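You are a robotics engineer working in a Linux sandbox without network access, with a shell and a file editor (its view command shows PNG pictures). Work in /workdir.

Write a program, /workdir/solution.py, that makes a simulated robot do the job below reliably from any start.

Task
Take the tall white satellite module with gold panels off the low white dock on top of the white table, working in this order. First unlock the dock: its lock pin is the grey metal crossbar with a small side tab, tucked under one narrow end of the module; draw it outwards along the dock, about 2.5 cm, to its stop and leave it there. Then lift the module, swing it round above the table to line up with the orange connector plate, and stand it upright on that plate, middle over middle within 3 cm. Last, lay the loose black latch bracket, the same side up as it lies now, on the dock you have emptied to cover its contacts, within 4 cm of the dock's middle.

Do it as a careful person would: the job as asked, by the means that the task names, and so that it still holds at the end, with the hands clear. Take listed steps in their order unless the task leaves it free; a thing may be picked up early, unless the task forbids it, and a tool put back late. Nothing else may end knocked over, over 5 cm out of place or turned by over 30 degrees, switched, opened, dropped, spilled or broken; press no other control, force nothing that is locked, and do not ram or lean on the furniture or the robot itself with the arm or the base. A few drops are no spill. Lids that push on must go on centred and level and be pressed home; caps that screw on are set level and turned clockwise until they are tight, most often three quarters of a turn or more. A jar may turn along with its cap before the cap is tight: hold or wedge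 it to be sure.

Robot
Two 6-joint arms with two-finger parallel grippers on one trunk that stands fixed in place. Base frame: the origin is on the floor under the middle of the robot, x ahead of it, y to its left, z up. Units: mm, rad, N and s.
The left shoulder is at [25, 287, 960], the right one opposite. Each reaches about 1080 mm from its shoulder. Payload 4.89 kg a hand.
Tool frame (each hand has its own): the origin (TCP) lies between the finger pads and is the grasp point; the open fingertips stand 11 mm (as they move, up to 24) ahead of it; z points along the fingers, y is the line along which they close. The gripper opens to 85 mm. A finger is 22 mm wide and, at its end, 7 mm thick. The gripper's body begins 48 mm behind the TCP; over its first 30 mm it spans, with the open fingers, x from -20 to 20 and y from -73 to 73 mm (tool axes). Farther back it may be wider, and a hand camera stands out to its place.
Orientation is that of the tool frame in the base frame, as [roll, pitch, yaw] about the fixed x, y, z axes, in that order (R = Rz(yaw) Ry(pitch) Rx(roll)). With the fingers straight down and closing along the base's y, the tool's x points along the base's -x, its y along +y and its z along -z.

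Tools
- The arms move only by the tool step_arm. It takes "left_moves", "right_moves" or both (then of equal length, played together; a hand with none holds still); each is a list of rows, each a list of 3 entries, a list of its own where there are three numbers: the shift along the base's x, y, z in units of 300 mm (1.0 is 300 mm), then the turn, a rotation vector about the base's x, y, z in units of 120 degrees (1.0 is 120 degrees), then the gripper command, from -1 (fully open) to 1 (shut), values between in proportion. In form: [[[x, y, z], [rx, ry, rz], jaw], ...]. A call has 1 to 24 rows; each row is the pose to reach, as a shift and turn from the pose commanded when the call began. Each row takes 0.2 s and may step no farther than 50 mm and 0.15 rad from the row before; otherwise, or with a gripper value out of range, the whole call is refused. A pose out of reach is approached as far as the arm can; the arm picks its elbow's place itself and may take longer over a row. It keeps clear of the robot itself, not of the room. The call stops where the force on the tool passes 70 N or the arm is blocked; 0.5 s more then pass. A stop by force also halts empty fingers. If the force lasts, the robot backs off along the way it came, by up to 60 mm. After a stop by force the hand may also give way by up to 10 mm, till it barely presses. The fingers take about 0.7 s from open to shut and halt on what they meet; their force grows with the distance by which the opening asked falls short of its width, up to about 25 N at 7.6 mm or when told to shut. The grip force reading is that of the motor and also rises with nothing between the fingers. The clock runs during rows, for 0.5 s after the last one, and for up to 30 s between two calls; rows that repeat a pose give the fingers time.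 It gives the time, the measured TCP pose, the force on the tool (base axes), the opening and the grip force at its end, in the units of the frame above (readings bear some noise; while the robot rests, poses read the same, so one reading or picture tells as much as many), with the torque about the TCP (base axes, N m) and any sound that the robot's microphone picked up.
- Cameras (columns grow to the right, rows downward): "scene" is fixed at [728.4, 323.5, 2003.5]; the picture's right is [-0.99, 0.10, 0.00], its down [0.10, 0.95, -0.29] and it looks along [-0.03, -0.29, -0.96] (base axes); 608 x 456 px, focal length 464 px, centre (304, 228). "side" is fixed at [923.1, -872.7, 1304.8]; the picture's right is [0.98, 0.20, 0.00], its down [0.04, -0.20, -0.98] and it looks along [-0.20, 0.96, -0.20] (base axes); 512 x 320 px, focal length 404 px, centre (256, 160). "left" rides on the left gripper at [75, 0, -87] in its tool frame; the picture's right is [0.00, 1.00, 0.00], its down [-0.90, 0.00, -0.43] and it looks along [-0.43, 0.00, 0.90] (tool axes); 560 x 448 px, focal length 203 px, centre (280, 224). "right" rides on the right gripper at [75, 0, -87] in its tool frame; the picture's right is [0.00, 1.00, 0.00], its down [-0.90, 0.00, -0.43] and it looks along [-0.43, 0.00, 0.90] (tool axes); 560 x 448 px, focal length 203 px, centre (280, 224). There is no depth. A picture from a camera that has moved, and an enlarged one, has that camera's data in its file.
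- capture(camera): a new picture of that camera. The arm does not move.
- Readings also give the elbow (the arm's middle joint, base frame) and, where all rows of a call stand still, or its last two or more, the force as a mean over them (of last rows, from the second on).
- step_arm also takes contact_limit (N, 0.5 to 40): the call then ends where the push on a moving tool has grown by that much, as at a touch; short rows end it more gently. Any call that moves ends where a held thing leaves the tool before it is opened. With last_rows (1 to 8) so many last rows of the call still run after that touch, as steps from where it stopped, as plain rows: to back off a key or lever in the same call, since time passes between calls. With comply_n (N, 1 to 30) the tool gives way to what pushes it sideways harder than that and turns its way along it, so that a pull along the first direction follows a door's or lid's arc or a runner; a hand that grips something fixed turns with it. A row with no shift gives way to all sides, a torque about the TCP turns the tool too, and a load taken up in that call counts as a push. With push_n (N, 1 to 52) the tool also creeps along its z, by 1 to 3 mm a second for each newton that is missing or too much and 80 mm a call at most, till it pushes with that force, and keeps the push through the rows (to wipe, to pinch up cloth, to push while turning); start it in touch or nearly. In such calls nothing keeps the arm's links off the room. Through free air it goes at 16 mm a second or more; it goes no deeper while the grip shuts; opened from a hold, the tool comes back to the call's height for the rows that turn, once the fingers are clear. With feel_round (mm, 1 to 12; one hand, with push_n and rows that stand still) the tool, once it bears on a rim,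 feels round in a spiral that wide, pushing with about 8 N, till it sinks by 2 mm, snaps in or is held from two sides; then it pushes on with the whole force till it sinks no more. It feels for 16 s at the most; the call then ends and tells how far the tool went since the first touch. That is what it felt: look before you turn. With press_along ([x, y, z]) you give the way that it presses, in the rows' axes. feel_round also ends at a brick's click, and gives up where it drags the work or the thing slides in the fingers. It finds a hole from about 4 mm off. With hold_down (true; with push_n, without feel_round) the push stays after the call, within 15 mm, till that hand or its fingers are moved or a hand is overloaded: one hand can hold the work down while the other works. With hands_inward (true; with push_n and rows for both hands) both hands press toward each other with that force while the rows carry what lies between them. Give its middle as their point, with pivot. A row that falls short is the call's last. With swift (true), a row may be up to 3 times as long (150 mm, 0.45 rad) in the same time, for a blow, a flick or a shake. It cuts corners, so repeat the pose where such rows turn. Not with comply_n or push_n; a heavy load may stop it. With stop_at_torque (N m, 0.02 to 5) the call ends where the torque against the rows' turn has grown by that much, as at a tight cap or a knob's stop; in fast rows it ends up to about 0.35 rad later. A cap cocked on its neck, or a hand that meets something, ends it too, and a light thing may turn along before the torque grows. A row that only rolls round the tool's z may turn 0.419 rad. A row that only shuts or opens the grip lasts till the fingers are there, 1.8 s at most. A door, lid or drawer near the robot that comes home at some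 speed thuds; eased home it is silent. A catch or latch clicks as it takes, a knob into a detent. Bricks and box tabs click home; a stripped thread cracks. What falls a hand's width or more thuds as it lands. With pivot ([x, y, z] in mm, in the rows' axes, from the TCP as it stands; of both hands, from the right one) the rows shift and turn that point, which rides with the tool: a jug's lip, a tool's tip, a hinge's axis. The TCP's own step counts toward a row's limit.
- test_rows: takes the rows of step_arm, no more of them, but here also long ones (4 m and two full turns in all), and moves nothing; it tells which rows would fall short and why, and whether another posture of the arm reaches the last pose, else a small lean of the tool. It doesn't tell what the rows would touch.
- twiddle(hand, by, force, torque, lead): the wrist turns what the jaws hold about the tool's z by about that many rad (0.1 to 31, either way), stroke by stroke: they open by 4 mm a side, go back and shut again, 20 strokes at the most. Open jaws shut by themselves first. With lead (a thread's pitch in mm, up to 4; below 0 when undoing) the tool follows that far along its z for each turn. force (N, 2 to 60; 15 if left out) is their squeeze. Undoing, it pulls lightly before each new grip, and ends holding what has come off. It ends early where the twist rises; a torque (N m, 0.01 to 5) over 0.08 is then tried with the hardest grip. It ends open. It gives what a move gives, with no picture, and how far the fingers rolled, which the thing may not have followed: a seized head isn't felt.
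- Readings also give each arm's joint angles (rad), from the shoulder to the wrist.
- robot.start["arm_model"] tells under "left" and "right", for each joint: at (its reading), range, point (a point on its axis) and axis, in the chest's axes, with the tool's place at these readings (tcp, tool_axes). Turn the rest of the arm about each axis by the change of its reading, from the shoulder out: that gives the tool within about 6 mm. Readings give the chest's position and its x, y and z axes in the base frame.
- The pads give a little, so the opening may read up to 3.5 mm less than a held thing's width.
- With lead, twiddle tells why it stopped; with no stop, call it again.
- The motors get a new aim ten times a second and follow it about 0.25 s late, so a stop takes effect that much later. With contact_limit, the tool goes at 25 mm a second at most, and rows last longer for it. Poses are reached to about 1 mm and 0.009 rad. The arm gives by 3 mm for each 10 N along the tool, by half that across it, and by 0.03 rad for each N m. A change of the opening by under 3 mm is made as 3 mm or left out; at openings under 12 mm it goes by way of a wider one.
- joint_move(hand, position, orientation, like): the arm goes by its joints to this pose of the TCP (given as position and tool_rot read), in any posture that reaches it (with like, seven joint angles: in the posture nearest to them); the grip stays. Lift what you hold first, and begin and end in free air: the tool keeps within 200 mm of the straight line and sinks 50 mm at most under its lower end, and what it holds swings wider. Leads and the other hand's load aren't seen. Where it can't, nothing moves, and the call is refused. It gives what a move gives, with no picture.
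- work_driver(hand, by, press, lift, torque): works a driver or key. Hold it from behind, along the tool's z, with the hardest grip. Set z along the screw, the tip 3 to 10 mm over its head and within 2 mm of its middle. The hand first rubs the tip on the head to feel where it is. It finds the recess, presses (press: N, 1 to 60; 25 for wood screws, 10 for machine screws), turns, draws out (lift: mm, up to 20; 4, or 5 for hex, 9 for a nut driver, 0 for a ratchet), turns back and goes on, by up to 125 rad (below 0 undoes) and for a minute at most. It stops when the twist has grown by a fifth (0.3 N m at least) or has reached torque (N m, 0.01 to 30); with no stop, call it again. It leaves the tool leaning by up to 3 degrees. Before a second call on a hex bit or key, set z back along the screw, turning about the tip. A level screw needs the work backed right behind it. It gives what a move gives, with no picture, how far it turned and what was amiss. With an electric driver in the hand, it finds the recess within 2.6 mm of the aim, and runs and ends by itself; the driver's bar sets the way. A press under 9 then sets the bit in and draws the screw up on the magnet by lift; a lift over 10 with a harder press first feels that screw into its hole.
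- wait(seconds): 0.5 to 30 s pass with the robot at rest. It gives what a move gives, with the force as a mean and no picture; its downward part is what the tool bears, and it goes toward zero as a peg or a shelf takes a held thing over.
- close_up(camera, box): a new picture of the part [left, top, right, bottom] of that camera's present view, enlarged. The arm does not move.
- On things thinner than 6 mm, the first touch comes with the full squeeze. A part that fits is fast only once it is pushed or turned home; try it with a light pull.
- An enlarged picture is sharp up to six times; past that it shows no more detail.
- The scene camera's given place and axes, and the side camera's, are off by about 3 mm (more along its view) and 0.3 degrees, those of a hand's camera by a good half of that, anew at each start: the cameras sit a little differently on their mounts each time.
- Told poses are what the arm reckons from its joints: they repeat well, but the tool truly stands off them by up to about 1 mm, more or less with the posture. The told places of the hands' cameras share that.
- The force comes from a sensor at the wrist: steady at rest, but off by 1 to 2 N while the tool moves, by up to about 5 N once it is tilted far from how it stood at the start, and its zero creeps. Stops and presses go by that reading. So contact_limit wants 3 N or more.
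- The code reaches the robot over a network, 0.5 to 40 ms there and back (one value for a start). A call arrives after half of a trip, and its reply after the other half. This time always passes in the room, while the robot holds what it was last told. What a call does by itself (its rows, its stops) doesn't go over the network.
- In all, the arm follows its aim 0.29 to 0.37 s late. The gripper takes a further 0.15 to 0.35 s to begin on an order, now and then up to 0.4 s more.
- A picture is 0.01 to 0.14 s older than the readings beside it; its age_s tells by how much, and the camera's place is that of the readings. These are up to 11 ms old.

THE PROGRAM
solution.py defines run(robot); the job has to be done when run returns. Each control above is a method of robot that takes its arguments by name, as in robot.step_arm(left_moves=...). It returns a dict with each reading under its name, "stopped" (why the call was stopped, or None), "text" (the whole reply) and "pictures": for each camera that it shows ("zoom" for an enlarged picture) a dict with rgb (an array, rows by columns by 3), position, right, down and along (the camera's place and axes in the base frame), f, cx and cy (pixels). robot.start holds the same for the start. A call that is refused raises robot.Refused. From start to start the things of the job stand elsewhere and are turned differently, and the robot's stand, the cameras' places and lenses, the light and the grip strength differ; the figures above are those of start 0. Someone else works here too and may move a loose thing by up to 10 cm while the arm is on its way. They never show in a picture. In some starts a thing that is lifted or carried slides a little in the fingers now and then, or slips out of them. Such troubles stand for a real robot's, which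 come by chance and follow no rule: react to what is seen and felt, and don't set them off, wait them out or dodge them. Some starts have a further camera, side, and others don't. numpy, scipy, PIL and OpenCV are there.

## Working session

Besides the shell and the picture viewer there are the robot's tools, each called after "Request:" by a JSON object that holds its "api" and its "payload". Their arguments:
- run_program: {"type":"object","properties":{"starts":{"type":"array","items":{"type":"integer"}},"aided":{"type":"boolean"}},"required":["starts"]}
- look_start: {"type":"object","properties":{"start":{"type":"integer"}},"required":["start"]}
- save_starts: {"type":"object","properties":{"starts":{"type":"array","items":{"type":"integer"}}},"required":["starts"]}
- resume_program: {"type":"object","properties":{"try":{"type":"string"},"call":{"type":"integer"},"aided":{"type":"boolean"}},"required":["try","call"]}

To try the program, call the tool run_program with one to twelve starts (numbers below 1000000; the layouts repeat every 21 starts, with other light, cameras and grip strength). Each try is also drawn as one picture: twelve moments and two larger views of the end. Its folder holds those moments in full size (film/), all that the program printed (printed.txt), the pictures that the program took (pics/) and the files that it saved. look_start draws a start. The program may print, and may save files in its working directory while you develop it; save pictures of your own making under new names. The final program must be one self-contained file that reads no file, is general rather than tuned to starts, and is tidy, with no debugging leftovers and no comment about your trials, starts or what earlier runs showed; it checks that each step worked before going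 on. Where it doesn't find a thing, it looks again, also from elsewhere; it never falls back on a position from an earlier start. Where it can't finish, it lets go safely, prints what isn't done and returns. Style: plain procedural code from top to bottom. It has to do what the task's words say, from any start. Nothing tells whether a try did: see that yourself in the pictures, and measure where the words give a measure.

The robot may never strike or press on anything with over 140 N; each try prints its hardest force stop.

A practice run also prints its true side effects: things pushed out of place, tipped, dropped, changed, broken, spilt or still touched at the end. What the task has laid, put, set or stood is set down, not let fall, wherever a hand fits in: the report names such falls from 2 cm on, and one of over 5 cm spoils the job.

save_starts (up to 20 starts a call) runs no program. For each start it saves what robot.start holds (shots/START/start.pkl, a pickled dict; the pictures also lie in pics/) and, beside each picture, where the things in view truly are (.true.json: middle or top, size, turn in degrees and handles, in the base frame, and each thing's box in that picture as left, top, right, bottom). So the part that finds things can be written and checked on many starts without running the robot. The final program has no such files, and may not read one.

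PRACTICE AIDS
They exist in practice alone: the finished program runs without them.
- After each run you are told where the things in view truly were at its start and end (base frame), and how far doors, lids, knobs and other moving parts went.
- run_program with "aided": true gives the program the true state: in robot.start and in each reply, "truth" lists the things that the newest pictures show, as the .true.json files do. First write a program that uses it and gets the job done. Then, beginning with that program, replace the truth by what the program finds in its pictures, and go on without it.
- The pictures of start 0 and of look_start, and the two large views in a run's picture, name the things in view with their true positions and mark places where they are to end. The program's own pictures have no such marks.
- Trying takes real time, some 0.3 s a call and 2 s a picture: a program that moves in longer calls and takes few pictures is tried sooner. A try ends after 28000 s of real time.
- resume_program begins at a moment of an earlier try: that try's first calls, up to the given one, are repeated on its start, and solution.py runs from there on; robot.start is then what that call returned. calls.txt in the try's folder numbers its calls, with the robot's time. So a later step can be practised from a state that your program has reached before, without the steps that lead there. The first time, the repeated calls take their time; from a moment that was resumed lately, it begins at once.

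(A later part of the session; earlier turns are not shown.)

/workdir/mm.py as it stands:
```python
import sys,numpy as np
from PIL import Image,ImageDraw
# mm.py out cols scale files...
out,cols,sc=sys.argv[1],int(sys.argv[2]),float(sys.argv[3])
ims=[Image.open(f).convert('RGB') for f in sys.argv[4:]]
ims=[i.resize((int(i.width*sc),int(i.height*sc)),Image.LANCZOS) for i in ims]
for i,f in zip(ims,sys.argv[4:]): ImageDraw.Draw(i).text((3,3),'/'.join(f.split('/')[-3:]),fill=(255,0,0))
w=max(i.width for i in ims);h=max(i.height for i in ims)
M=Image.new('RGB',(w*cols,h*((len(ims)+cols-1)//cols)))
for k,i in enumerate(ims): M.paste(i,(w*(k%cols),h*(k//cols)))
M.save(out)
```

```bash
cd /workdir; cat summ.py; python3 summ.py; cat reach.py; ls shots; ls shots/0 shots/0/pics; cat shots/0/pics/000_scene.true.json | head -c 3000
```

```text
import json,pickle,sys,glob,os
for i in sorted(int(os.path.basename(p)) for p in glob.glob('shots/*')):
    s=pickle.load(open(f'shots/{i}/start.pkl','rb'))
    T={}
    for f in glob.glob(f'shots/{i}/pics/*.true.json'):
        for t in json.load(open(f))['things']: T[t['name']]=t
    print(i,list(s['pictures']), 'chest',s['chest position'], s['chest axes'][0], 'scene', s['pictures']['scene']['position'],s['pictures']['scene']['along'],s['pictures']['scene']['f'], s['left_position'], s['right_position'])
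    for n,t in sorted(T.items()):
        print('    ',n,{k:v for k,v in t.items() if k not in('name','box','moves')})
0 ['scene', 'right', 'left', 'side'] chest [-0.1, 0.1, 959.8] [1.0, 0.0004, 0.0] scene [ 728.4  323.5 2003.5] [-0.0299 -0.2891 -0.9568] 464.1 [437.9, 182.3, 1253.8] [358.8, -147.7, 1320.3]
     corner dock {'centre': [963.0, -118.0, 956.0], 'size': [220.0, 124.0, 73.0], 'yaw': -107.0, 'tilt': 0, 'foot_top_z': [920.0, 993.0]}
     corner dock lock pin {'centre': [930.0, -175.0, 985.0], 'handles': [[872.0, -178.0, 992.0]], 'axis': [0.3, 0.95, 0.0], 'now': 26.0, 'shut_open': [0.0, 26.0]}
     satellite module {'centre': [963.0, -118.0, 1100.0], 'size': [250.0, 110.0, 250.0], 'yaw': -107.0, 'tilt': 0, 'foot_top_z': [975.0, 1225.0]}
     small latch bracket {'centre': [738.0, -164.0, 930.0], 'size': [148.0, 111.0, 21.0], 'yaw': 56.0, 'tilt': 0, 'foot_top_z': [920.0, 940.0]}
     spare connector plate {'centre': [848.0, 316.0, 942.0], 'size': [208.0, 133.0, 45.0], 'yaw': -91.0, 'tilt': 0, 'foot_top_z': [920.0, 964.0]}
1 ['scene', 'right', 'left', 'side'] chest [-0.0, -0.1, 960.0] [1.0, 0.0, 0.0] scene [ 662.5    3.6 2061.1] [ 0.0902  0.3134 -0.9453] 401.4 [395.3, 262.5, 1278.9] [382.9, -62.9, 1209.4]
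     corner dock {'centre': [892.0, 94.0, 956.0], 'size': [220.0, 124.0, 73.0], 'yaw': -107.0, 'tilt': 0, 'foot_top_z': [920.0, 993.0]}
     corner dock lock pin {'centre': [859.0, 36.0, 985.0], 'handles': [[801.0, 34.0, 992.0]], 'axis': [0.3, 0.95, 0.0], 'now': 26.0, 'shut_open': [0.0, 26.0]}
     satellite module {'centre': [892.0, 94.0, 1100.0], 'size': [250.0, 110.0, 250.0], 'yaw': -107.0, 'tilt': 0, 'foot_top_z': [975.0, 1225.0]}
     small latch bracket {'centre': [699.0, 144.0, 930.0], 'size': [148.0, 111.0, 21.0], 'yaw': -107.0, 'tilt': 0, 'foot_top_z': [920.0, 940.0]}
     spare connector plate {'centre': [812.0, 670.0, 942.0], 'size': [208.0, 133.0, 45.0], 'yaw': -78.0, 'tilt': 0, 'foot_top_z': [920.0, 964.0]}
2 ['scene', 'right', 'left', 'side'] chest [-0.0, -0.1, 960.0] [1.0, 0.0, 0.0] scene [ 714.3  -92.9 2039.4] [-0.1284  0.0956 -0.9871] 303.5 [378.7, 86.1, 1280.2] [376.9, -287.9, 1326.9]
     corner dock {'centre': [892.0, -189.0, 956.0], 'size': [220.0, 124.0, 73.0], 'yaw': -107.0, 'tilt': 0, 'foot_top_z': [920.0, 993.0]}
     corner dock lock pin {'centre': [859.0, -246.0, 985.0], 'handles': [[801.0, -249.0, 992.0]], 'axis': [0.3, 0.95, 0.0], 'now': 26.0, 'shut_open': [0.0, 26.0]}
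     satellite module {'centre': [892.0, -189.0, 1100.0], 'size': [250.0, 110.0, 250.0], 'yaw': -107.0, 'tilt': 0, 'foot_top_z': [975.0, 1225.0]}
     small latch bracket {'centre': [634.0, -242.0, 930.0], 'size': [148.0, 111.0, 21.0], 'yaw': -178.0, 'tilt': 0, 'foot_top_z': [920.0, 940.0]}
     spare connector plate {'centre': [779.0, 361.0, 942.0], 'size': [208.0, 133.0, 45.0], 'yaw': -50.0, 'tilt': 0, 'foot_top_z': [920.0, 964.0]}
3 ['scene', 'right', 'left', 'side'] chest [-0.1, -0.0, 959.9] [1.0, 0.0, 0.0] scene [ 941.  -105.5 2029.5] [-0.1678  0.0351 -0.9852] 335.4 [380.9, 75.7, 1288.7] [514.5, -375.9, 1234.0]
     corner dock {'centre': [1034.0, -189.0, 956.0], 'size': [220.0, 124.0, 73.0], 'yaw': -107.0, 'tilt': 0, 'foot_top_z': [920.0, 993.0]}
     corner dock lock pin {'centre': [1001.0, -246.0, 985.0], 'handles': [[943.0, -249.0, 992.0]], 'axis': [0.3, 0.95, 0.0], 'now': 26.0, 'shut_open': [0.0, 26.0]}
     satellite module {'centre': [1034.0, -189.0, 1100.0], 'size': [250.0, 110.0, 250.0], 'yaw': -107.0, 'tilt': 0, 'foot_top_z': [975.0, 1225.0]}
     small latch bracket {'centre': [832.0, -214.0, 930.0], 'size': [148.0, 111.0, 21.0], 'yaw': -153.0, 'tilt': 0, 'foot_top_z': [920.0, 940.0]}
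     spare connector plate {'centre': [967.0, 184.0, 942.0], 'size': [208.0, 133.0, 45.0], 'yaw': -72.0, 'tilt': 0, 'foot_top_z': [920.0, 964.0]}
4 ['scene', 'right', 'left', 'side'] chest [0.0, 0.2, 960.1] [1.0, 0.0004, 0.0] scene [ 638.8  104.9 1982.8] [-0.0071 -0.1834 -0.983 ] 382.2 [381.3, 74.2, 1210.6] [400.4, -254.0, 1284.5]
     corner dock {'centre': [892.0, -189.0, 956.0], 'size': [220.0, 124.0, 73.0], 'yaw': -107.0, 'tilt': 0, 'foot_top_z': [920.0, 993.0]}
     corner dock lock pin {'centre': [860.0, -246.0, 985.0], 'handles': [[802.0, -248.0, 992.0]], 'axis': [0.3, 0.95, 0.0], 'now': 26.0, 'shut_open': [0.0, 26.0]}
     satellite module {'centre': [892.0, -189.0, 1100.0], 'size': [250.0, 110.0, 250.0], 'yaw': -107.0, 'tilt': 0, 'foot_top_z': [975.0, 1225.0]}
     small latch bracket {'centre': [747.0, -30.0, 930.0], 'size': [148.0, 111.0, 21.0], 'yaw': -180.0, 'tilt': 0, 'foot_top_z': [920.0, 940.0]}
     spare connector plate {'centre': [764.0, 268.0, 942.0], 'size': [208.0, 133.0, 45.0], 'yaw': -32.0, 'tilt': 0, 'foot_top_z': [920.0, 964.0]}
5 ['scene', 'right', 'left', 'side'] chest [-0.2, -0.1, 960.1] [1.0, 0.0, 0.0] scene [ 556.2  111.5 1943.7] [ 0.      0.3553 -0.9348] 558.9 [344.4, 442.2, 1316.9] [383.1, 59.2, 1209.8]
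     corner dock {'centre': [815.0, 447.0, 956.0], 'size': [220.0, 124.0, 73.0], 'yaw': -62.0, 'tilt': 0, 'foot_top_z': [920.0, 993.0]}
     corner dock lock pin {'centre': [832.0, 383.0, 985.0], 'handles': [[793.0, 341.0, 992.0]], 'axis': [-0.46, 0.89, 0.0], 'now': 26.0, 'shut_open': [0.0, 26.0]}
     satellite module {'centre': [815.0, 447.0, 1100.0], 'size': [250.0, 110.0, 250.0], 'yaw': -62.0, 'tilt': 0, 'foot_top_z': [975.0, 1225.0]}
     small latch bracket {'centre': [717.0, 267.0, 930.0], 'size': [148.0, 111.0, 21.0], 'yaw': 67.0, 'tilt': 0, 'foot_top_z': [920.0, 940.0]}
     spare connector plate {'centre': [474.0, 581.0, 942.0], 'size': [208.0, 133.0, 45.0], 'yaw': -52.0, 'tilt': 0, 'foot_top_z': [920.0, 964.0]}
6 ['scene', 'right', 'left', 'side'] chest [0.0, -0.0, 960.0] [1.0, 0.0004, 0.0] scene [ 878.4  -60.9 1997.1] [-0.2439  0.0169 -0.9697] 340.6 [374.3, 102.3, 1272.5] [443.5, -342.8, 1248.4]
     corner dock {'centre': [892.0, -189.0, 956.0], 'size': [220.0, 124.0, 73.0], 'yaw': -107.0, 'tilt': 0, 'foot_top_z': [920.0, 993.0]}
     corner dock lock pin {'centre': [860.0, -246.0, 985.0], 'handles': [[802.0, -248.0, 992.0]], 'axis': [0.3, 0.95, 0.0], 'now': 26.0, 'shut_open': [0.0, 26.0]}
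     satellite module {'centre': [892.0, -189.0, 1100.0], 'size': [250.0, 110.0, 250.0], 'yaw': -107.0, 'tilt': 0, 'foot_top_z': [975.0, 1225.0]}
     small latch bracket {'centre': [692.0, -188.0, 930.0], 'size': [148.0, 111.0, 21.0], 'yaw': -34.0, 'tilt': 0, 'foot_top_z': [920.0, 940.0]}
     spare connector plate {'centre': [700.0, 91.0, 942.0], 'size': [208.0, 133.0, 45.0], 'yaw': -30.0, 'tilt': 0, 'foot_top_z': [920.0, 964.0]}
7 ['scene', 'right', 'left', 'side'] chest [-0.1, -0.1, 960.0] [1.0, 0.0004, 0.0] scene [ 960.5  104.  2279.9] [-0.2064 -0.2869 -0.9355] 564.1 [385.6, -41.7, 1253.8] [354.6, -433.9, 1290.2]
     corner dock {'centre': [822.0, -472.0, 956.0], 'size': [220.0, 124.0, 73.0], 'yaw': -107.0, 'tilt': 0, 'foot_top_z': [920.0, 993.0]}
     corner dock lock pin {'centre': [789.0, -529.0, 985.0], 'handles': [[731.0, -531.0, 992.0]], 'axis': [0.3, 0.95, 0.0], 'now': 26.0, 'shut_open': [0.0, 26.0]}
     satellite module {'centre': [822.0, -472.0, 1100.0], 'size': [250.0, 110.0, 250.0], 'yaw': -107.0, 'tilt': 0, 'foot_top_z': [975.0, 1225.0]}
     small latch bracket {'centre': [632.0, -398.0, 930.0], 'size': [148.0, 111.0, 21.0], 'yaw': -21.0, 'tilt': 0, 'foot_top_z': [920.0, 940.0]}
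     spare connector plate {'centre': [813.0, 3.0, 942.0], 'size': [208.0, 133.0, 45.0], 'yaw': -110.0, 'tilt': 0, 'foot_top_z': [920.0, 964.0]}
8 ['scene', 'right', 'left', 'side'] chest [0.1, 0.0, 959.9] [1.0, 0.0, 0.0] scene [ 756.   491.5 1965.4] [-0.1434 -0.295  -0.9447] 484.7 [454.7, 327.0, 1233.2] [387.3, -27.9, 1209.9]
     corner dock {'centre': [915.0, 247.0, 956.0], 'size': [220.0, 124.0, 73.0], 'yaw': -62.0, 'tilt': 0, 'foot_top_z': [920.0, 993.0]}
     corner dock lock pin {'centre': [932.0, 183.0, 985.0], 'handles': [[893.0, 141.0, 992.0]], 'axis': [-0.46, 0.89, 0.0], 'now': 26.0, 'shut_open': [0.0, 26.0]}
     satellite module {'centre': [915.0, 247.0, 1100.0], 'size': [250.0, 110.0, 250.0], 'yaw': -62.0, 'tilt': 0, 'foot_top_z': [975.0, 1225.0]}
     small latch bracket {'centre': [732.0, 95.0, 930.0], 'size': [148.0, 111.0, 21.0], 'yaw': 163.0, 'tilt': 0, 'foot_top_z': [920.0, 940.0]}
     spare connector plate {'centre': [585.0, 409.0, 942.0], 'size': [208.0, 133.0, 45.0], 'yaw': -67.0, 'tilt': 0, 'foot_top_z': [920.0, 964.0]}
9 ['scene', 'right', 'left', 'side'] chest [0.1, 0.0, 960.1] [1.0, 0.0004, 0.0] scene [ 968.9   34.6 1951.6] [-0.3187 -0.2426 -0.9163] 409.3 [385.9, 33.3, 1239.3] [354.0, -315.6, 1312.5]
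     corner dock {'centre': [893.0, -401.0, 956.0], 'size': [220.0, 124.0, 73.0], 'yaw': -107.0, 'tilt': 0, 'foot_top_z': [920.0, 993.0]}
     corner dock lock pin {'centre': [860.0, -458.0, 985.0], 'handles': [[802.0, -460.0, 992.0]], 'axis': [0.3, 0.95, 0.0], 'now': 26.0, 'shut_open': [0.0, 26.0]}
     satellite module {'centre': [893.0, -401.0, 1100.0], 'size': [250.0, 110.0, 250.0], 'yaw': -107.0, 'tilt': 0, 'foot_top_z': [975.0, 1225.0]}
     small latch bracket {'centre': [680.0, -312.0, 930.0], 'size': [148.0, 111.0, 21.0], 'yaw': -23.0, 'tilt': 0, 'foot_top_z': [920.0, 940.0]}
     spare connector plate {'centre': [774.0, 88.0, 942.0], 'size': [208.0, 133.0, 45.0], 'yaw': -81.0, 'tilt': 0, 'foot_top_z': [920.0, 964.0]}
10 ['scene', 'right', 'left', 'side'] chest [-0.0, -0.0, 960.1] [1.0, 0.0004, 0.0] scene [ 873.5   34.7 2028.2] [-0.147   0.1228 -0.9815] 348.0 [366.1, 128.2, 1262.2] [369.6, -117.4, 1268.6]
     corner dock {'centre': [963.0, -47.0, 956.0], 'size': [220.0, 124.0, 73.0], 'yaw': -107.0, 'tilt': 0, 'foot_top_z': [920.0, 993.0]}
     corner dock lock pin {'centre': [930.0, -105.0, 985.0], 'handles': [[872.0, -107.0, 992.0]], 'axis': [0.3, 0.95, 0.0], 'now': 26.0, 'shut_open': [0.0, 26.0]}
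     satellite module {'centre': [963.0, -47.0, 1100.0], 'size': [250.0, 110.0, 250.0], 'yaw': -107.0, 'tilt': 0, 'foot_top_z': [975.0, 1225.0]}
     small latch bracket {'centre': [800.0, 28.0, 930.0], 'size': [148.0, 111.0, 21.0], 'yaw': -154.0, 'tilt': 0, 'foot_top_z': [920.0, 940.0]}
     spare connector plate {'centre': [855.0, 360.0, 942.0], 'size': [208.0, 133.0, 45.0], 'yaw': -119.0, 'tilt': 0, 'foot_top_z': [920.0, 964.0]}
11 ['scene', 'right', 'left', 'side'] chest [0.0, -0.2, 960.0] [1.0, -0.0002, 0.0] scene [ 822.9  113.9 1994.7] [-0.1471  0.0158 -0.989 ] 541.4 [472.8, 301.7, 1261.8] [454.2, -136.5, 1236.0]
     connector plate {'centre': [597.0, -230.0, 942.0], 'size': [225.0, 142.0, 45.0], 'yaw': -92.0, 'tilt': 0, 'foot_top_z': [920.0, 964.0]}
     corner dock {'centre': [797.0, 35.0, 956.0], 'size': [220.0, 124.0, 73.0], 'yaw': -152.0, 'tilt': 0, 'foot_top_z': [920.0, 993.0]}
     corner dock lock pin {'centre': [733.0, 18.0, 985.0], 'handles': [[691.0, 57.0, 992.0]], 'axis': [0.89, 0.46, 0.0], 'now': 26.0, 'shut_open': [0.0, 26.0]}
     satellite module {'centre': [797.0, 35.0, 1100.0], 'size': [250.0, 110.0, 250.0], 'yaw': -152.0, 'tilt': 0, 'foot_top_z': [975.0, 1225.0]}
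     small latch bracket {'centre': [559.0, 158.0, 930.0], 'size': [148.0, 111.0, 21.0], 'yaw': 162.0, 'tilt': 0, 'foot_top_z': [920.0, 940.0]}
     spare connector plate {'centre': [903.0, 341.0, 942.0], 'size': [208.0, 133.0, 45.0], 'yaw': -127.0, 'tilt': 0, 'foot_top_z': [920.0, 964.0]}
12 ['scene', 'right', 'left', 'side'] chest [-0.1, -0.0, 960.0] [1.0, 0.0, 0.0] scene [ 823.1  -65.9 1991.4] [-0.1609 -0.0049 -0.987 ] 368.2 [379.6, 79.9, 1297.9] [372.7, -293.7, 1329.9]
     corner dock {'centre': [892.0, -260.0, 956.0], 'size': [220.0, 124.0, 73.0], 'yaw': -107.0, 'tilt': 0, 'foot_top_z': [920.0, 993.0]}
     corner dock lock pin {'centre': [859.0, -317.0, 985.0], 'handles': [[801.0, -319.0, 992.0]], 'axis': [0.3, 0.95, 0.0], 'now': 26.0, 'shut_open': [0.0, 26.0]}
     satellite module {'centre': [892.0, -260.0, 1100.0], 'size': [250.0, 110.0, 250.0], 'yaw': -107.0, 'tilt': 0, 'foot_top_z': [975.0, 1225.0]}
     small latch bracket {'centre': [739.0, -189.0, 930.0], 'size': [148.0, 111.0, 21.0], 'yaw': -122.0, 'tilt': 0, 'foot_top_z': [920.0, 940.0]}
     spare connector plate {'centre': [740.0, 139.0, 942.0], 'size': [208.0, 133.0, 45.0], 'yaw': 145.0, 'tilt': 0, 'foot_top_z': [920.0, 965.0]}
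13 ['scene', 'right', 'left', 'side'] chest [-0.1, 0.1, 960.1] [1.0, 0.0004, 0.0] scene [ 726.5 -431.3 2054.8] [-0.0226  0.2597 -0.9654] 414.1 [387.8, -13.7, 1241.7] [276.1, -385.8, 1276.4]
     corner dock {'centre': [822.0, -472.0, 956.0], 'size': [220.0, 124.0, 73.0], 'yaw': -107.0, 'tilt': 0, 'foot_top_z': [920.0, 993.0]}
     corner dock lock pin {'centre': [789.0, -529.0, 985.0], 'handles': [[731.0, -531.0, 992.0]], 'axis': [0.3, 0.95, 0.0], 'now': 26.0, 'shut_open': [0.0, 26.0]}
     satellite module {'centre': [822.0, -472.0, 1100.0], 'size': [250.0, 110.0, 250.0], 'yaw': -107.0, 'tilt': 0, 'foot_top_z': [975.0, 1225.0]}
     small latch bracket {'centre': [653.0, -285.0, 930.0], 'size': [148.0, 111.0, 21.0], 'yaw': 127.0, 'tilt': 0, 'foot_top_z': [920.0, 940.0]}
     spare connector plate {'centre': [870.0, 78.0, 942.0], 'size': [208.0, 133.0, 45.0], 'yaw': -178.0, 'tilt': 0, 'foot_top_z': [920.0, 964.0]}
14 ['scene', 'right', 'left', 'side'] chest [0.1, -0.0, 960.0] [1.0, 0.0, 0.0] scene [ 555.8 -557.2 1969.5] [ 0.2164  0.2672 -0.939 ] 400.9 [388.0, -3.4, 1209.7] [347.4, -440.1, 1324.0]
     corner dock {'centre': [892.0, -543.0, 956.0], 'size': [220.0, 124.0, 73.0], 'yaw': -107.0, 'tilt': 0, 'foot_top_z': [920.0, 993.0]}
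     corner dock lock pin {'centre': [859.0, -600.0, 985.0], 'handles': [[801.0, -602.0, 992.0]], 'axis': [0.3, 0.95, 0.0], 'now': 26.0, 'shut_open': [0.0, 26.0]}
     satellite module {'centre': [892.0, -543.0, 1100.0], 'size': [250.0, 110.0, 250.0], 'yaw': -107.0, 'tilt': 0, 'foot_top_z': [975.0, 1225.0]}
     small latch bracket {'centre': [682.0, -434.0, 930.0], 'size': [148.0, 111.0, 21.0], 'yaw': 136.0, 'tilt': 0, 'foot_top_z': [920.0, 940.0]}
     spare connector plate {'centre': [853.0, -1.0, 942.0], 'size': [208.0, 133.0, 45.0], 'yaw': 137.0, 'tilt': 0, 'foot_top_z': [920.0, 964.0]}
15 ['scene', 'right', 'left', 'side'] chest [0.0, -0.2, 959.9] [1.0, 0.0, 0.0] scene [ 914.9  344.7 2045.2] [-0.132  -0.3128 -0.9406] 395.3 [363.0, 137.6, 1303.0] [331.6, -201.0, 1306.0]
     corner dock {'centre': [1034.0, -189.0, 956.0], 'size': [220.0, 124.0, 73.0], 'yaw': -107.0, 'tilt': 0, 'foot_top_z': [920.0, 993.0]}
     corner dock lock pin {'centre': [1001.0, -246.0, 985.0], 'handles': [[943.0, -249.0, 992.0]], 'axis': [0.3, 0.95, 0.0], 'now': 26.0, 'shut_open': [0.0, 26.0]}
< truncated lines 104-179 >
... 0.1494 -0.9884] 381.3 [381.0, 74.3, 1262.1] [421.0, -217.7, 1263.2]
     corner dock {'centre': [892.0, -189.0, 956.0], 'size': [220.0, 124.0, 73.0], 'yaw': -107.0, 'tilt': 0, 'foot_top_z': [920.0, 993.0]}
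     corner dock lock pin {'centre': [860.0, -246.0, 985.0], 'handles': [[802.0, -248.0, 992.0]], 'axis': [0.3, 0.95, 0.0], 'now': 26.0, 'shut_open': [0.0, 26.0]}
     satellite module {'centre': [892.0, -189.0, 1100.0], 'size': [250.0, 110.0, 250.0], 'yaw': -107.0, 'tilt': 0, 'foot_top_z': [975.0, 1225.0]}
     small latch bracket {'centre': [634.0, -242.0, 930.0], 'size': [148.0, 111.0, 21.0], 'yaw': -177.0, 'tilt': 0, 'foot_top_z': [920.0, 940.0]}
     spare connector plate {'centre': [779.0, 361.0, 942.0], 'size': [208.0, 133.0, 45.0], 'yaw': -50.0, 'tilt': 0, 'foot_top_z': [920.0, 964.0]}
108 ['scene', 'right', 'left', 'side'] chest [0.1, 0.1, 960.1] [1.0, 0.0004, 0.0] scene [1006.4   87.5 2037.5] [-0.2739 -0.1596 -0.9484] 367.3 [366.8, 128.3, 1324.6] [342.2, -181.7, 1325.2]
     corner dock {'centre': [1034.0, -189.0, 956.0], 'size': [220.0, 124.0, 73.0], 'yaw': -107.0, 'tilt': 0, 'foot_top_z': [920.0, 993.0]}
     corner dock lock pin {'centre': [1001.0, -246.0, 985.0], 'handles': [[943.0, -248.0, 992.0]], 'axis': [0.3, 0.95, 0.0], 'now': 26.0, 'shut_open': [0.0, 26.0]}
     satellite module {'centre': [1034.0, -189.0, 1100.0], 'size': [250.0, 110.0, 250.0], 'yaw': -107.0, 'tilt': 0, 'foot_top_z': [975.0, 1225.0]}
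     small latch bracket {'centre': [832.0, -214.0, 930.0], 'size': [148.0, 111.0, 21.0], 'yaw': -153.0, 'tilt': 0, 'foot_top_z': [920.0, 940.0]}
     spare connector plate {'centre': [967.0, 184.0, 942.0], 'size': [208.0, 133.0, 45.0], 'yaw': -72.0, 'tilt': 0, 'foot_top_z': [920.0, 964.0]}
109 ['scene', 'right', 'left', 'side'] chest [-0.1, 0.2, 960.0] [1.0, 0.0004, 0.0] scene [ 768.8  -83.4 2014.2] [-0.0955  0.1002 -0.9904] 365.7 [375.3, 99.0, 1243.6] [342.2, -183.1, 1338.2]
     corner dock {'centre': [892.0, -189.0, 956.0], 'size': [220.0, 124.0, 73.0], 'yaw': -107.0, 'tilt': 0, 'foot_top_z': [920.0, 993.0]}
     corner dock lock pin {'centre': [860.0, -246.0, 985.0], 'handles': [[802.0, -248.0, 992.0]], 'axis': [0.3, 0.95, 0.0], 'now': 26.0, 'shut_open': [0.0, 26.0]}
     satellite module {'centre': [892.0, -189.0, 1100.0], 'size': [250.0, 110.0, 250.0], 'yaw': -107.0, 'tilt': 0, 'foot_top_z': [975.0, 1225.0]}
     small latch bracket {'centre': [747.0, -30.0, 930.0], 'size': [148.0, 111.0, 21.0], 'yaw': -180.0, 'tilt': 0, 'foot_top_z': [920.0, 940.0]}
     spare connector plate {'centre': [764.0, 268.0, 942.0], 'size': [208.0, 133.0, 45.0], 'yaw': -32.0, 'tilt': 0, 'foot_top_z': [920.0, 964.0]}
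110 ['scene', 'right', 'left', 'side'] chest [0.0, 0.1, 960.1] [1.0, 0.0, 0.0] scene [ 490.1  409.2 2001.6] [ 0.1783 -0.1353 -0.9746] 430.8 [330.6, 452.6, 1245.8] [388.1, 10.9, 1261.7]
     corner dock {'centre': [815.0, 447.0, 956.0], 'size': [220.0, 124.0, 73.0], 'yaw': -62.0, 'tilt': 0, 'foot_top_z': [920.0, 993.0]}
     corner dock lock pin {'centre': [832.0, 383.0, 985.0], 'handles': [[793.0, 341.0, 992.0]], 'axis': [-0.46, 0.89, 0.0], 'now': 26.0, 'shut_open': [0.0, 26.0]}
     satellite module {'centre': [815.0, 447.0, 1100.0], 'size': [250.0, 110.0, 250.0], 'yaw': -62.0, 'tilt': 0, 'foot_top_z': [975.0, 1225.0]}
     small latch bracket {'centre': [717.0, 267.0, 930.0], 'size': [148.0, 111.0, 21.0], 'yaw': 67.0, 'tilt': 0, 'foot_top_z': [920.0, 940.0]}
     spare connector plate {'centre': [474.0, 581.0, 942.0], 'size': [208.0, 133.0, 45.0], 'yaw': -52.0, 'tilt': 0, 'foot_top_z': [920.0, 964.0]}
111 ['scene', 'right', 'left', 'side'] chest [0.1, 0.1, 960.0] [1.0, 0.0004, 0.0] scene [ 801.2    9.3 1999. ] [-0.1933 -0.1387 -0.9713] 453.9 [383.2, 64.7, 1253.0] [434.9, -353.4, 1276.6]
     corner dock {'centre': [892.0, -189.0, 956.0], 'size': [220.0, 124.0, 73.0], 'yaw': -107.0, 'tilt': 0, 'foot_top_z': [920.0, 993.0]}
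     corner dock lock pin {'centre': [860.0, -246.0, 985.0], 'handles': [[802.0, -248.0, 992.0]], 'axis': [0.3, 0.95, 0.0], 'now': 26.0, 'shut_open': [0.0, 26.0]}
     satellite module {'centre': [892.0, -189.0, 1100.0], 'size': [250.0, 110.0, 250.0], 'yaw': -107.0, 'tilt': 0, 'foot_top_z': [975.0, 1225.0]}
     small latch bracket {'centre': [692.0, -188.0, 930.0], 'size': [148.0, 111.0, 21.0], 'yaw': -34.0, 'tilt': 0, 'foot_top_z': [920.0, 940.0]}
     spare connector plate {'centre': [700.0, 91.0, 942.0], 'size': [208.0, 133.0, 45.0], 'yaw': -30.0, 'tilt': 0, 'foot_top_z': [920.0, 964.0]}
112 ['scene', 'right', 'left', 'side'] chest [-0.0, -0.1, 960.1] [1.0, 0.0004, 0.0] scene [ 728.1 -206.2 2026.9] [-0.1433 -0.0314 -0.9892] 418.1 [388.3, -7.3, 1275.9] [324.8, -456.0, 1303.4]
     corner dock {'centre': [822.0, -472.0, 956.0], 'size': [220.0, 124.0, 73.0], 'yaw': -107.0, 'tilt': 0, 'foot_top_z': [920.0, 993.0]}
     corner dock lock pin {'centre': [789.0, -529.0, 985.0], 'handles': [[731.0, -531.0, 992.0]], 'axis': [0.3, 0.95, 0.0], 'now': 26.0, 'shut_open': [0.0, 26.0]}
     satellite module {'centre': [822.0, -472.0, 1100.0], 'size': [250.0, 110.0, 250.0], 'yaw': -107.0, 'tilt': 0, 'foot_top_z': [975.0, 1225.0]}
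     small latch bracket {'centre': [632.0, -398.0, 930.0], 'size': [148.0, 111.0, 21.0], 'yaw': -21.0, 'tilt': 0, 'foot_top_z': [920.0, 940.0]}
     spare connector plate {'centre': [813.0, 3.0, 942.0], 'size': [208.0, 133.0, 45.0], 'yaw': -110.0, 'tilt': 0, 'foot_top_z': [920.0, 964.0]}
113 ['scene', 'right', 'left', 'side'] chest [-0.1, 0.0, 960.1] [1.0, 0.0, 0.0] scene [ 844.6  241.6 2029.3] [-0.1702 -0.0448 -0.9844] 390.8 [506.3, 375.2, 1241.3] [377.3, -91.2, 1267.1]
     corner dock {'centre': [915.0, 247.0, 956.0], 'size': [220.0, 124.0, 73.0], 'yaw': -62.0, 'tilt': 0, 'foot_top_z': [920.0, 993.0]}
     corner dock lock pin {'centre': [932.0, 183.0, 985.0], 'handles': [[893.0, 141.0, 992.0]], 'axis': [-0.46, 0.89, 0.0], 'now': 26.0, 'shut_open': [0.0, 26.0]}
     satellite module {'centre': [915.0, 247.0, 1100.0], 'size': [250.0, 110.0, 250.0], 'yaw': -62.0, 'tilt': 0, 'foot_top_z': [975.0, 1225.0]}
     small latch bracket {'centre': [732.0, 95.0, 930.0], 'size': [148.0, 111.0, 21.0], 'yaw': 163.0, 'tilt': 0, 'foot_top_z': [920.0, 940.0]}
     spare connector plate {'centre': [585.0, 409.0, 942.0], 'size': [208.0, 133.0, 45.0], 'yaw': -67.0, 'tilt': 0, 'foot_top_z': [920.0, 964.0]}
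114 ['scene', 'right', 'left', 'side'] chest [-0.0, 0.0, 960.0] [1.0, 0.0004, 0.0] scene [ 624.1 -189.2 2031.9] [ 0.0854 -0.0239 -0.9961] 383.9 [388.3, 1.2, 1273.6] [359.6, -429.9, 1305.3]
     corner dock {'centre': [893.0, -401.0, 956.0], 'size': [220.0, 124.0, 73.0], 'yaw': -107.0, 'tilt': 0, 'foot_top_z': [920.0, 993.0]}
     corner dock lock pin {'centre': [860.0, -458.0, 985.0], 'handles': [[802.0, -460.0, 992.0]], 'axis': [0.3, 0.95, 0.0], 'now': 26.0, 'shut_open': [0.0, 26.0]}
     satellite module {'centre': [893.0, -401.0, 1100.0], 'size': [250.0, 110.0, 250.0], 'yaw': -107.0, 'tilt': 0, 'foot_top_z': [975.0, 1225.0]}
     small latch bracket {'centre': [680.0, -312.0, 930.0], 'size': [148.0, 111.0, 21.0], 'yaw': -23.0, 'tilt': 0, 'foot_top_z': [920.0, 940.0]}
     spare connector plate {'centre': [774.0, 88.0, 942.0], 'size': [208.0, 133.0, 45.0], 'yaw': -81.0, 'tilt': 0, 'foot_top_z': [920.0, 964.0]}
115 ['scene', 'right', 'left', 'side'] chest [0.1, -0.1, 960.0] [1.0, 0.0004, 0.0] scene [ 893.3  -71.5 2037.2] [-0.2563  0.1117 -0.9601] 312.2 [501.7, 250.3, 1236.7] [366.7, -125.9, 1317.0]
     corner dock {'centre': [963.0, -47.0, 956.0], 'size': [220.0, 124.0, 73.0], 'yaw': -107.0, 'tilt': 0, 'foot_top_z': [920.0, 993.0]}
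     corner dock lock pin {'centre': [930.0, -105.0, 985.0], 'handles': [[872.0, -107.0, 992.0]], 'axis': [0.3, 0.95, 0.0], 'now': 26.0, 'shut_open': [0.0, 26.0]}
     satellite module {'centre': [963.0, -47.0, 1100.0], 'size': [250.0, 110.0, 250.0], 'yaw': -107.0, 'tilt': 0, 'foot_top_z': [975.0, 1225.0]}
     small latch bracket {'centre': [800.0, 28.0, 930.0], 'size': [148.0, 111.0, 21.0], 'yaw': -154.0, 'tilt': 0, 'foot_top_z': [920.0, 940.0]}
     spare connector plate {'centre': [855.0, 360.0, 942.0], 'size': [208.0, 133.0, 45.0], 'yaw': -119.0, 'tilt': 0, 'foot_top_z': [920.0, 964.0]}
116 ['scene', 'right', 'left', 'side'] chest [0.1, 0.1, 959.9] [1.0, -0.0002, 0.0] scene [ 898.3  539.9 2272.5] [-0.1631 -0.3233 -0.9321] 626.4 [414.3, 231.4, 1263.2] [452.8, -142.2, 1209.4]
     connector plate {'centre': [597.0, -230.0, 942.0], 'size': [225.0, 142.0, 45.0], 'yaw': -92.0, 'tilt': 0, 'foot_top_z': [920.0, 964.0]}
     corner dock {'centre': [797.0, 35.0, 956.0], 'size': [220.0, 124.0, 73.0], 'yaw': -152.0, 'tilt': 0, 'foot_top_z': [920.0, 993.0]}
     corner dock lock pin {'centre': [733.0, 18.0, 985.0], 'handles': [[691.0, 57.0, 992.0]], 'axis': [0.89, 0.46, 0.0], 'now': 26.0, 'shut_open': [0.0, 26.0]}
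     satellite module {'centre': [797.0, 35.0, 1100.0], 'size': [250.0, 110.0, 250.0], 'yaw': -152.0, 'tilt': 0, 'foot_top_z': [975.0, 1225.0]}
     small latch bracket {'centre': [559.0, 158.0, 930.0], 'size': [148.0, 111.0, 21.0], 'yaw': 162.0, 'tilt': 0, 'foot_top_z': [920.0, 940.0]}
     spare connector plate {'centre': [903.0, 341.0, 942.0], 'size': [208.0, 133.0, 45.0], 'yaw': -127.0, 'tilt': 0, 'foot_top_z': [920.0, 964.0]}
117 ['scene', 'right', 'left', 'side'] chest [0.0, 0.1, 960.0] [1.0, 0.0004, 0.0] scene [ 780.4 -282.5 1993.1] [-0.0528  0.2728 -0.9606] 477.5 [382.9, 60.6, 1252.5] [450.4, -405.6, 1255.4]
     corner dock {'centre': [893.0, -259.0, 956.0], 'size': [220.0, 124.0, 73.0], 'yaw': -107.0, 'tilt': 0, 'foot_top_z': [920.0, 993.0]}
     corner dock lock pin {'centre': [860.0, -317.0, 985.0], 'handles': [[802.0, -319.0, 992.0]], 'axis': [0.3, 0.95, 0.0], 'now': 26.0, 'shut_open': [0.0, 26.0]}
     satellite module {'centre': [893.0, -259.0, 1100.0], 'size': [250.0, 110.0, 250.0], 'yaw': -107.0, 'tilt': 0, 'foot_top_z': [975.0, 1225.0]}
     small latch bracket {'centre': [739.0, -189.0, 930.0], 'size': [148.0, 111.0, 21.0], 'yaw': -122.0, 'tilt': 0, 'foot_top_z': [920.0, 940.0]}
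     spare connector plate {'centre': [740.0, 140.0, 942.0], 'size': [208.0, 133.0, 45.0], 'yaw': 145.0, 'tilt': 0, 'foot_top_z': [920.0, 965.0]}
118 ['scene', 'right', 'left', 'side'] chest [-0.1, -0.1, 960.0] [1.0, 0.0004, 0.0] scene [ 648.8   82.9 2010.7] [ 0.0974 -0.2741 -0.9568] 402.4 [384.9, -45.9, 1209.5] [453.2, -580.0, 1245.7]
     corner dock {'centre': [822.0, -472.0, 956.0], 'size': [220.0, 124.0, 73.0], 'yaw': -107.0, 'tilt': 0, 'foot_top_z': [920.0, 993.0]}
     corner dock lock pin {'centre': [789.0, -529.0, 985.0], 'handles': [[731.0, -531.0, 992.0]], 'axis': [0.3, 0.95, 0.0], 'now': 26.0, 'shut_open': [0.0, 26.0]}
     satellite module {'centre': [822.0, -472.0, 1100.0], 'size': [250.0, 110.0, 250.0], 'yaw': -107.0, 'tilt': 0, 'foot_top_z': [975.0, 1225.0]}
     small latch bracket {'centre': [653.0, -285.0, 930.0], 'size': [148.0, 111.0, 21.0], 'yaw': 127.0, 'tilt': 0, 'foot_top_z': [920.0, 940.0]}
     spare connector plate {'centre': [870.0, 78.0, 942.0], 'size': [208.0, 133.0, 45.0], 'yaw': -178.0, 'tilt': 0, 'foot_top_z': [920.0, 964.0]}
119 ['scene', 'right', 'left', 'side'] chest [0.1, -0.0, 959.9] [1.0, 0.0004, 0.0] scene [ 957.2 -163.5 1987.5] [-0.3021 -0.1086 -0.9471] 441.5 [384.4, -51.8, 1210.1] [372.4, -418.8, 1259.6]
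     corner dock {'centre': [893.0, -542.0, 956.0], 'size': [220.0, 124.0, 73.0], 'yaw': -107.0, 'tilt': 0, 'foot_top_z': [920.0, 993.0]}
     corner dock lock pin {'centre': [860.0, -600.0, 985.0], 'handles': [[802.0, -602.0, 992.0]], 'axis': [0.3, 0.95, 0.0], 'now': 26.0, 'shut_open': [0.0, 26.0]}
     satellite module {'centre': [893.0, -542.0, 1100.0], 'size': [250.0, 110.0, 250.0], 'yaw': -107.0, 'tilt': 0, 'foot_top_z': [975.0, 1225.0]}
     small latch bracket {'centre': [682.0, -434.0, 930.0], 'size': [148.0, 111.0, 21.0], 'yaw': 137.0, 'tilt': 0, 'foot_top_z': [920.0, 940.0]}
     spare connector plate {'centre': [853.0, 0.0, 942.0], 'size': [208.0, 133.0, 45.0], 'yaw': 137.0, 'tilt': 0, 'foot_top_z': [920.0, 964.0]}
from lib import *
from util import *
def T(R=np.eye(3),p=(0,0,0)):
    A=np.eye(4);A[:3,:3]=R;A[:3,3]=p;return A
def grasp(al,ga):
    al,ga=np.radians([al,ga])
    v=np.array([0,1.,0]);u=np.array([1.,0,0])
    z=v*np.sin(al)-Z*np.cos(al); z=z*np.cos(ga)+u*np.sin(ga); return T(axes(z,u),np.array([0,-45.5,115])-12*z)
def roll(th,e=55): return T(p=(0,e,-125))@T(rot([-np.radians(th),0,0]))@T(p=(0,-e,125))
def d(h,A):
    r=ik(h,A[:3,3],A[:3,:3])
    if r is None or abs(np.sin(r[0][4]))<0.25: return 999
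    return r[2]
for i in range(21):
    t=truth(i); D=t['corner dock']; P=t['spare connector plate']
    M0=T(rz(np.radians(D['yaw'])),D['centre'][:2]+[1100]); M1=T(rz(np.radians(P['yaw'])),P['centre'][:2]+[1072])@T(p=(0,12,0))
    print(i,D['centre'][:2],P['centre'][:2],int(np.degrees(wrap(np.radians(P['yaw']-D['yaw'])))))
    for h in('right','left'):
        res={}
        for al in range(0,61,5):
          for ga in range(-50,51,10):
            G=grasp(al,ga); c=al+abs(ga)*.5
            a=d(h,M0@G)<810
            pk=a and d(h,T(p=(0,0,30))@M0@roll(14)@G)<810
            pk2=a and d(h,T(p=(0,0,30))@M0@T(p=(0,-45,0))@roll(14)@G)<810
            pl=d(h,M1@G)<810 and d(h,T(p=(0,0,25))@M1@roll(14,42)@G)<810
            for k,ok in (('up',a),('pick',pk),('pick2',pk2),('place',pl),('both',pk and pl),('both2',pk2 and pl)):
                if ok and (k not in res or c<res[k][0]): res[k]=(c,al,ga)
        if res: print('    ',h,' '.join(f'{k}{v[1:]}' for k,v in sorted(res.items())))
0
1
10
100
101
102
103
104
105
106
107
108
109
11
110
111
112
113
114
115
116
117
118
119
12
13
14
15
16
17
18
19
2
20
3
4
5
6
7
8
9
shots/0:
pics
start.pkl

shots/0/pics:
000_left.json
000_left.png
000_left.true.json
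000_right.json
000_right.png
000_right.true.json
000_scene.json
000_scene.png
000_scene.true.json
000_side.json
000_side.png
000_side.true.json
{"time_s": 0.0, "things": [{"name": "corner dock lock pin", "centre": [930.0, -175.0, 985.0], "handles": [[872.0, -178.0, 992.0]], "moves": "slides", "axis": [0.3, 0.95, 0.0], "now": 26.0, "shut_open": [0.0, 26.0], "box": [215, 157, 229, 163]}, {"name": "satellite module", "centre": [963.0, -118.0, 1100.0], "size": [250.0, 110.0, 250.0], "yaw": -107.0, "tilt": 0, "foot_top_z": [975.0, 1225.0], "box": [117, 95, 220, 234]}, {"name": "spare connector plate", "centre": [848.0, 316.0, 942.0], "size": [208.0, 133.0, 45.0], "yaw": -91.0, "tilt": 0, "foot_top_z": [920.0, 964.0], "box": [219, 324, 285, 429]}, {"name": "small latch bracket", "centre": [738.0, -164.0, 930.0], "size": [148.0, 111.0, 21.0], "yaw": 56.0, "tilt": 0, "foot_top_z": [920.0, 940.0], "box": [254, 144, 314, 202]}, {"name": "corner dock", "centre": [963.0, -118.0, 956.0], "size": [220.0, 124.0, 73.0], "yaw": -107.0, "tilt": 0, "foot_top_z": [920.0, 993.0], "box": [152, 152, 228, 243]}]}
```

```bash
cd /workdir; python3 mm.py v/a.png 2 1.2 start0/pics/000_scene.png start0/pics/000_side.png start0/pics/000_left.png start0/pics/000_right.png; ls runs | head -50; ls pics | head
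```

```text
003_start0
004_start2
005_start2
006_start2
007_start2
008_start5
009_start0
009_start15
009_start2
009_start21
009_start3
009_start5
010_start5
011_start5
012_start5
013_start5
014_start26
014_start47
014_start68
015_start47
016_start47
017_start47
018_start5
019_start47
```

View /workdir/v/a.png

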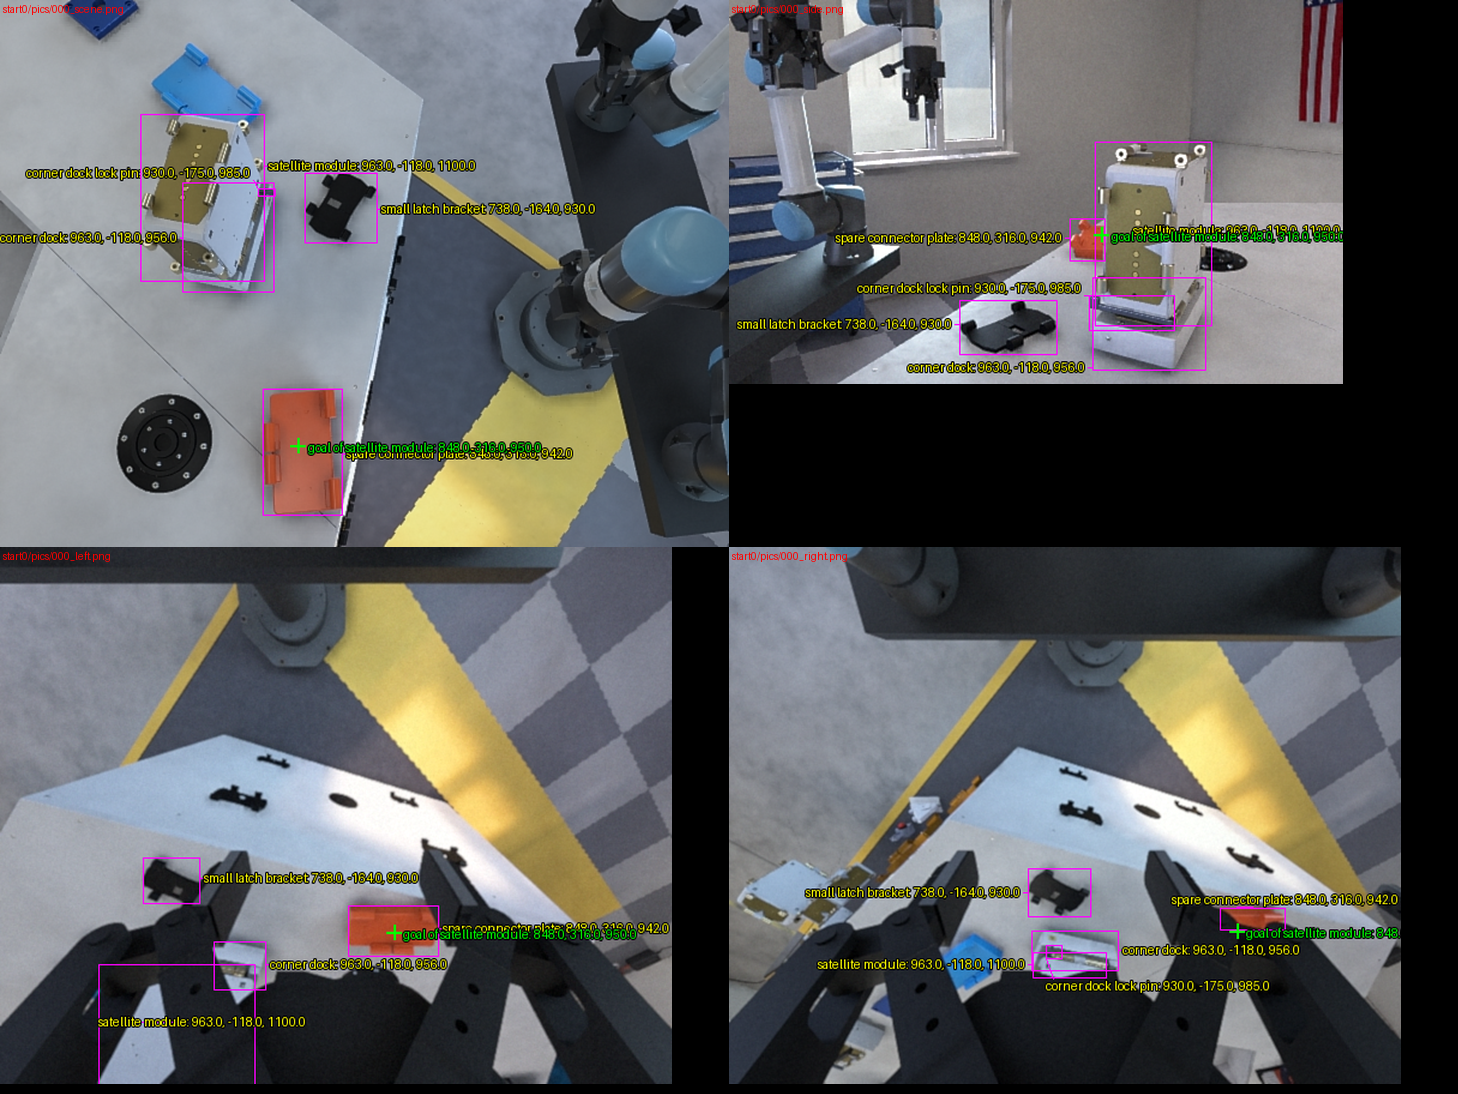

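```bash
cd /workdir; for d in runs/*; do echo $d $(ls $d/pics 2>/dev/null | grep png | tr '\n' ' ' | sed 's/.png//g' | cut -c1-330); done; cat runs/009_start2/pics/$(ls runs/009_start2/pics | grep zoom.json | head -1)
```

```text
runs/003_start0 000_left 000_right 000_scene 000_side 001_zoom 002_zoom 003_zoom 004_zoom 005_zoom 006_zoom 007_zoom 008_zoom 009_zoom 010_zoom
runs/004_start2 000_left 000_right 000_scene 000_side 001_zoom
runs/005_start2 000_left 000_right 000_scene 000_side 001_zoom 002_zoom 003_zoom 005_right 006_zoom 008_zoom 011_zoom 012_zoom 014_zoom 015_zoom 025_zoom 026_zoom 030_zoom
runs/006_start2 032_right 033_zoom 037_zoom
runs/007_start2 033_right 034_zoom 038_zoom 039_side 040_zoom 042_zoom 043_zoom 051_zoom 052_zoom 053_zoom 056_zoom
runs/008_start5 000_left 000_right 000_scene 000_side 013_zoom 020_zoom 028_zoom 035_zoom 042_zoom 049_zoom 056_zoom 064_zoom 071_zoom
runs/009_start0 000_left 000_right 000_scene 000_side
runs/009_start15 000_left 000_right 000_scene 000_side
runs/009_start2 000_left 000_right 000_scene 000_side
runs/009_start21 000_left 000_right 000_scene 000_side
runs/009_start3 000_left 000_right 000_scene 000_side
runs/009_start5 000_left 000_right 000_scene 000_side
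runs/010_start5 010_scene 016_scene 019_scene
runs/011_start5
runs/012_start5 011_scene 017_scene 020_scene
runs/013_start5 011_scene 013_zoom 081_scene
runs/014_start26 000_left 000_right 000_scene 000_side
runs/014_start47 000_left 000_right 000_scene 000_side
runs/014_start68 000_left 000_right 000_scene 000_side
runs/015_start47 015_scene 016_scene 022_scene 023_scene 024_left 029_scene 030_scene 035_scene 036_scene 041_scene 042_scene 047_scene 048_scene 053_scene 054_scene 060_scene 061_scene 067_scene 068_scene 074_scene 075_scene
runs/016_start47 015_scene 016_scene 018_scene 019_scene 024_scene 025_scene 026_side 027_zoom 028_scene 029_zoom 031_scene 032_scene 037_scene 038_scene 040_scene 041_scene 046_scene 047_scene 049_scene 050_scene 055_scene 056_scene 058_scene 059_scene 064_scene 065_scene 067_scene 068_scene 073_scene 074_scene 076_scene 077_scene 082_scene 083
runs/017_start47 016_scene 017_scene 019_scene 020_scene 024_scene 025_scene 026_side 027_zoom 028_scene 029_zoom 031_scene 032_scene 037_scene 038_scene 040_scene 041_scene 045_scene 046_scene 048_scene 049_scene 053_scene 054_scene 056_scene 057_scene 061_scene 062_scene 064_scene 065_scene 069_scene 070_scene 072_scene 073_scene 077_scene 078
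runs/018_start5 011_scene 018_scene 020_scene 025_scene 032_scene 034_scene 039_scene 046_scene 048_scene 052_scene 059_scene 061_scene 065_scene 072_scene 074_scene 078_scene 085_scene 087_scene 091_scene 098_scene 100_scene 104_scene 111_scene 113_scene 117_scene 124_scene 126_scene
runs/019_start47 141_scene 145_zoom 146_side 147_zoom 148_scene 149_zoom 184_scene 186_zoom 187_zoom 205_zoom 212_scene 213_zoom 214_zoomcat: runs/009_start2/pics/: Is a directory
```

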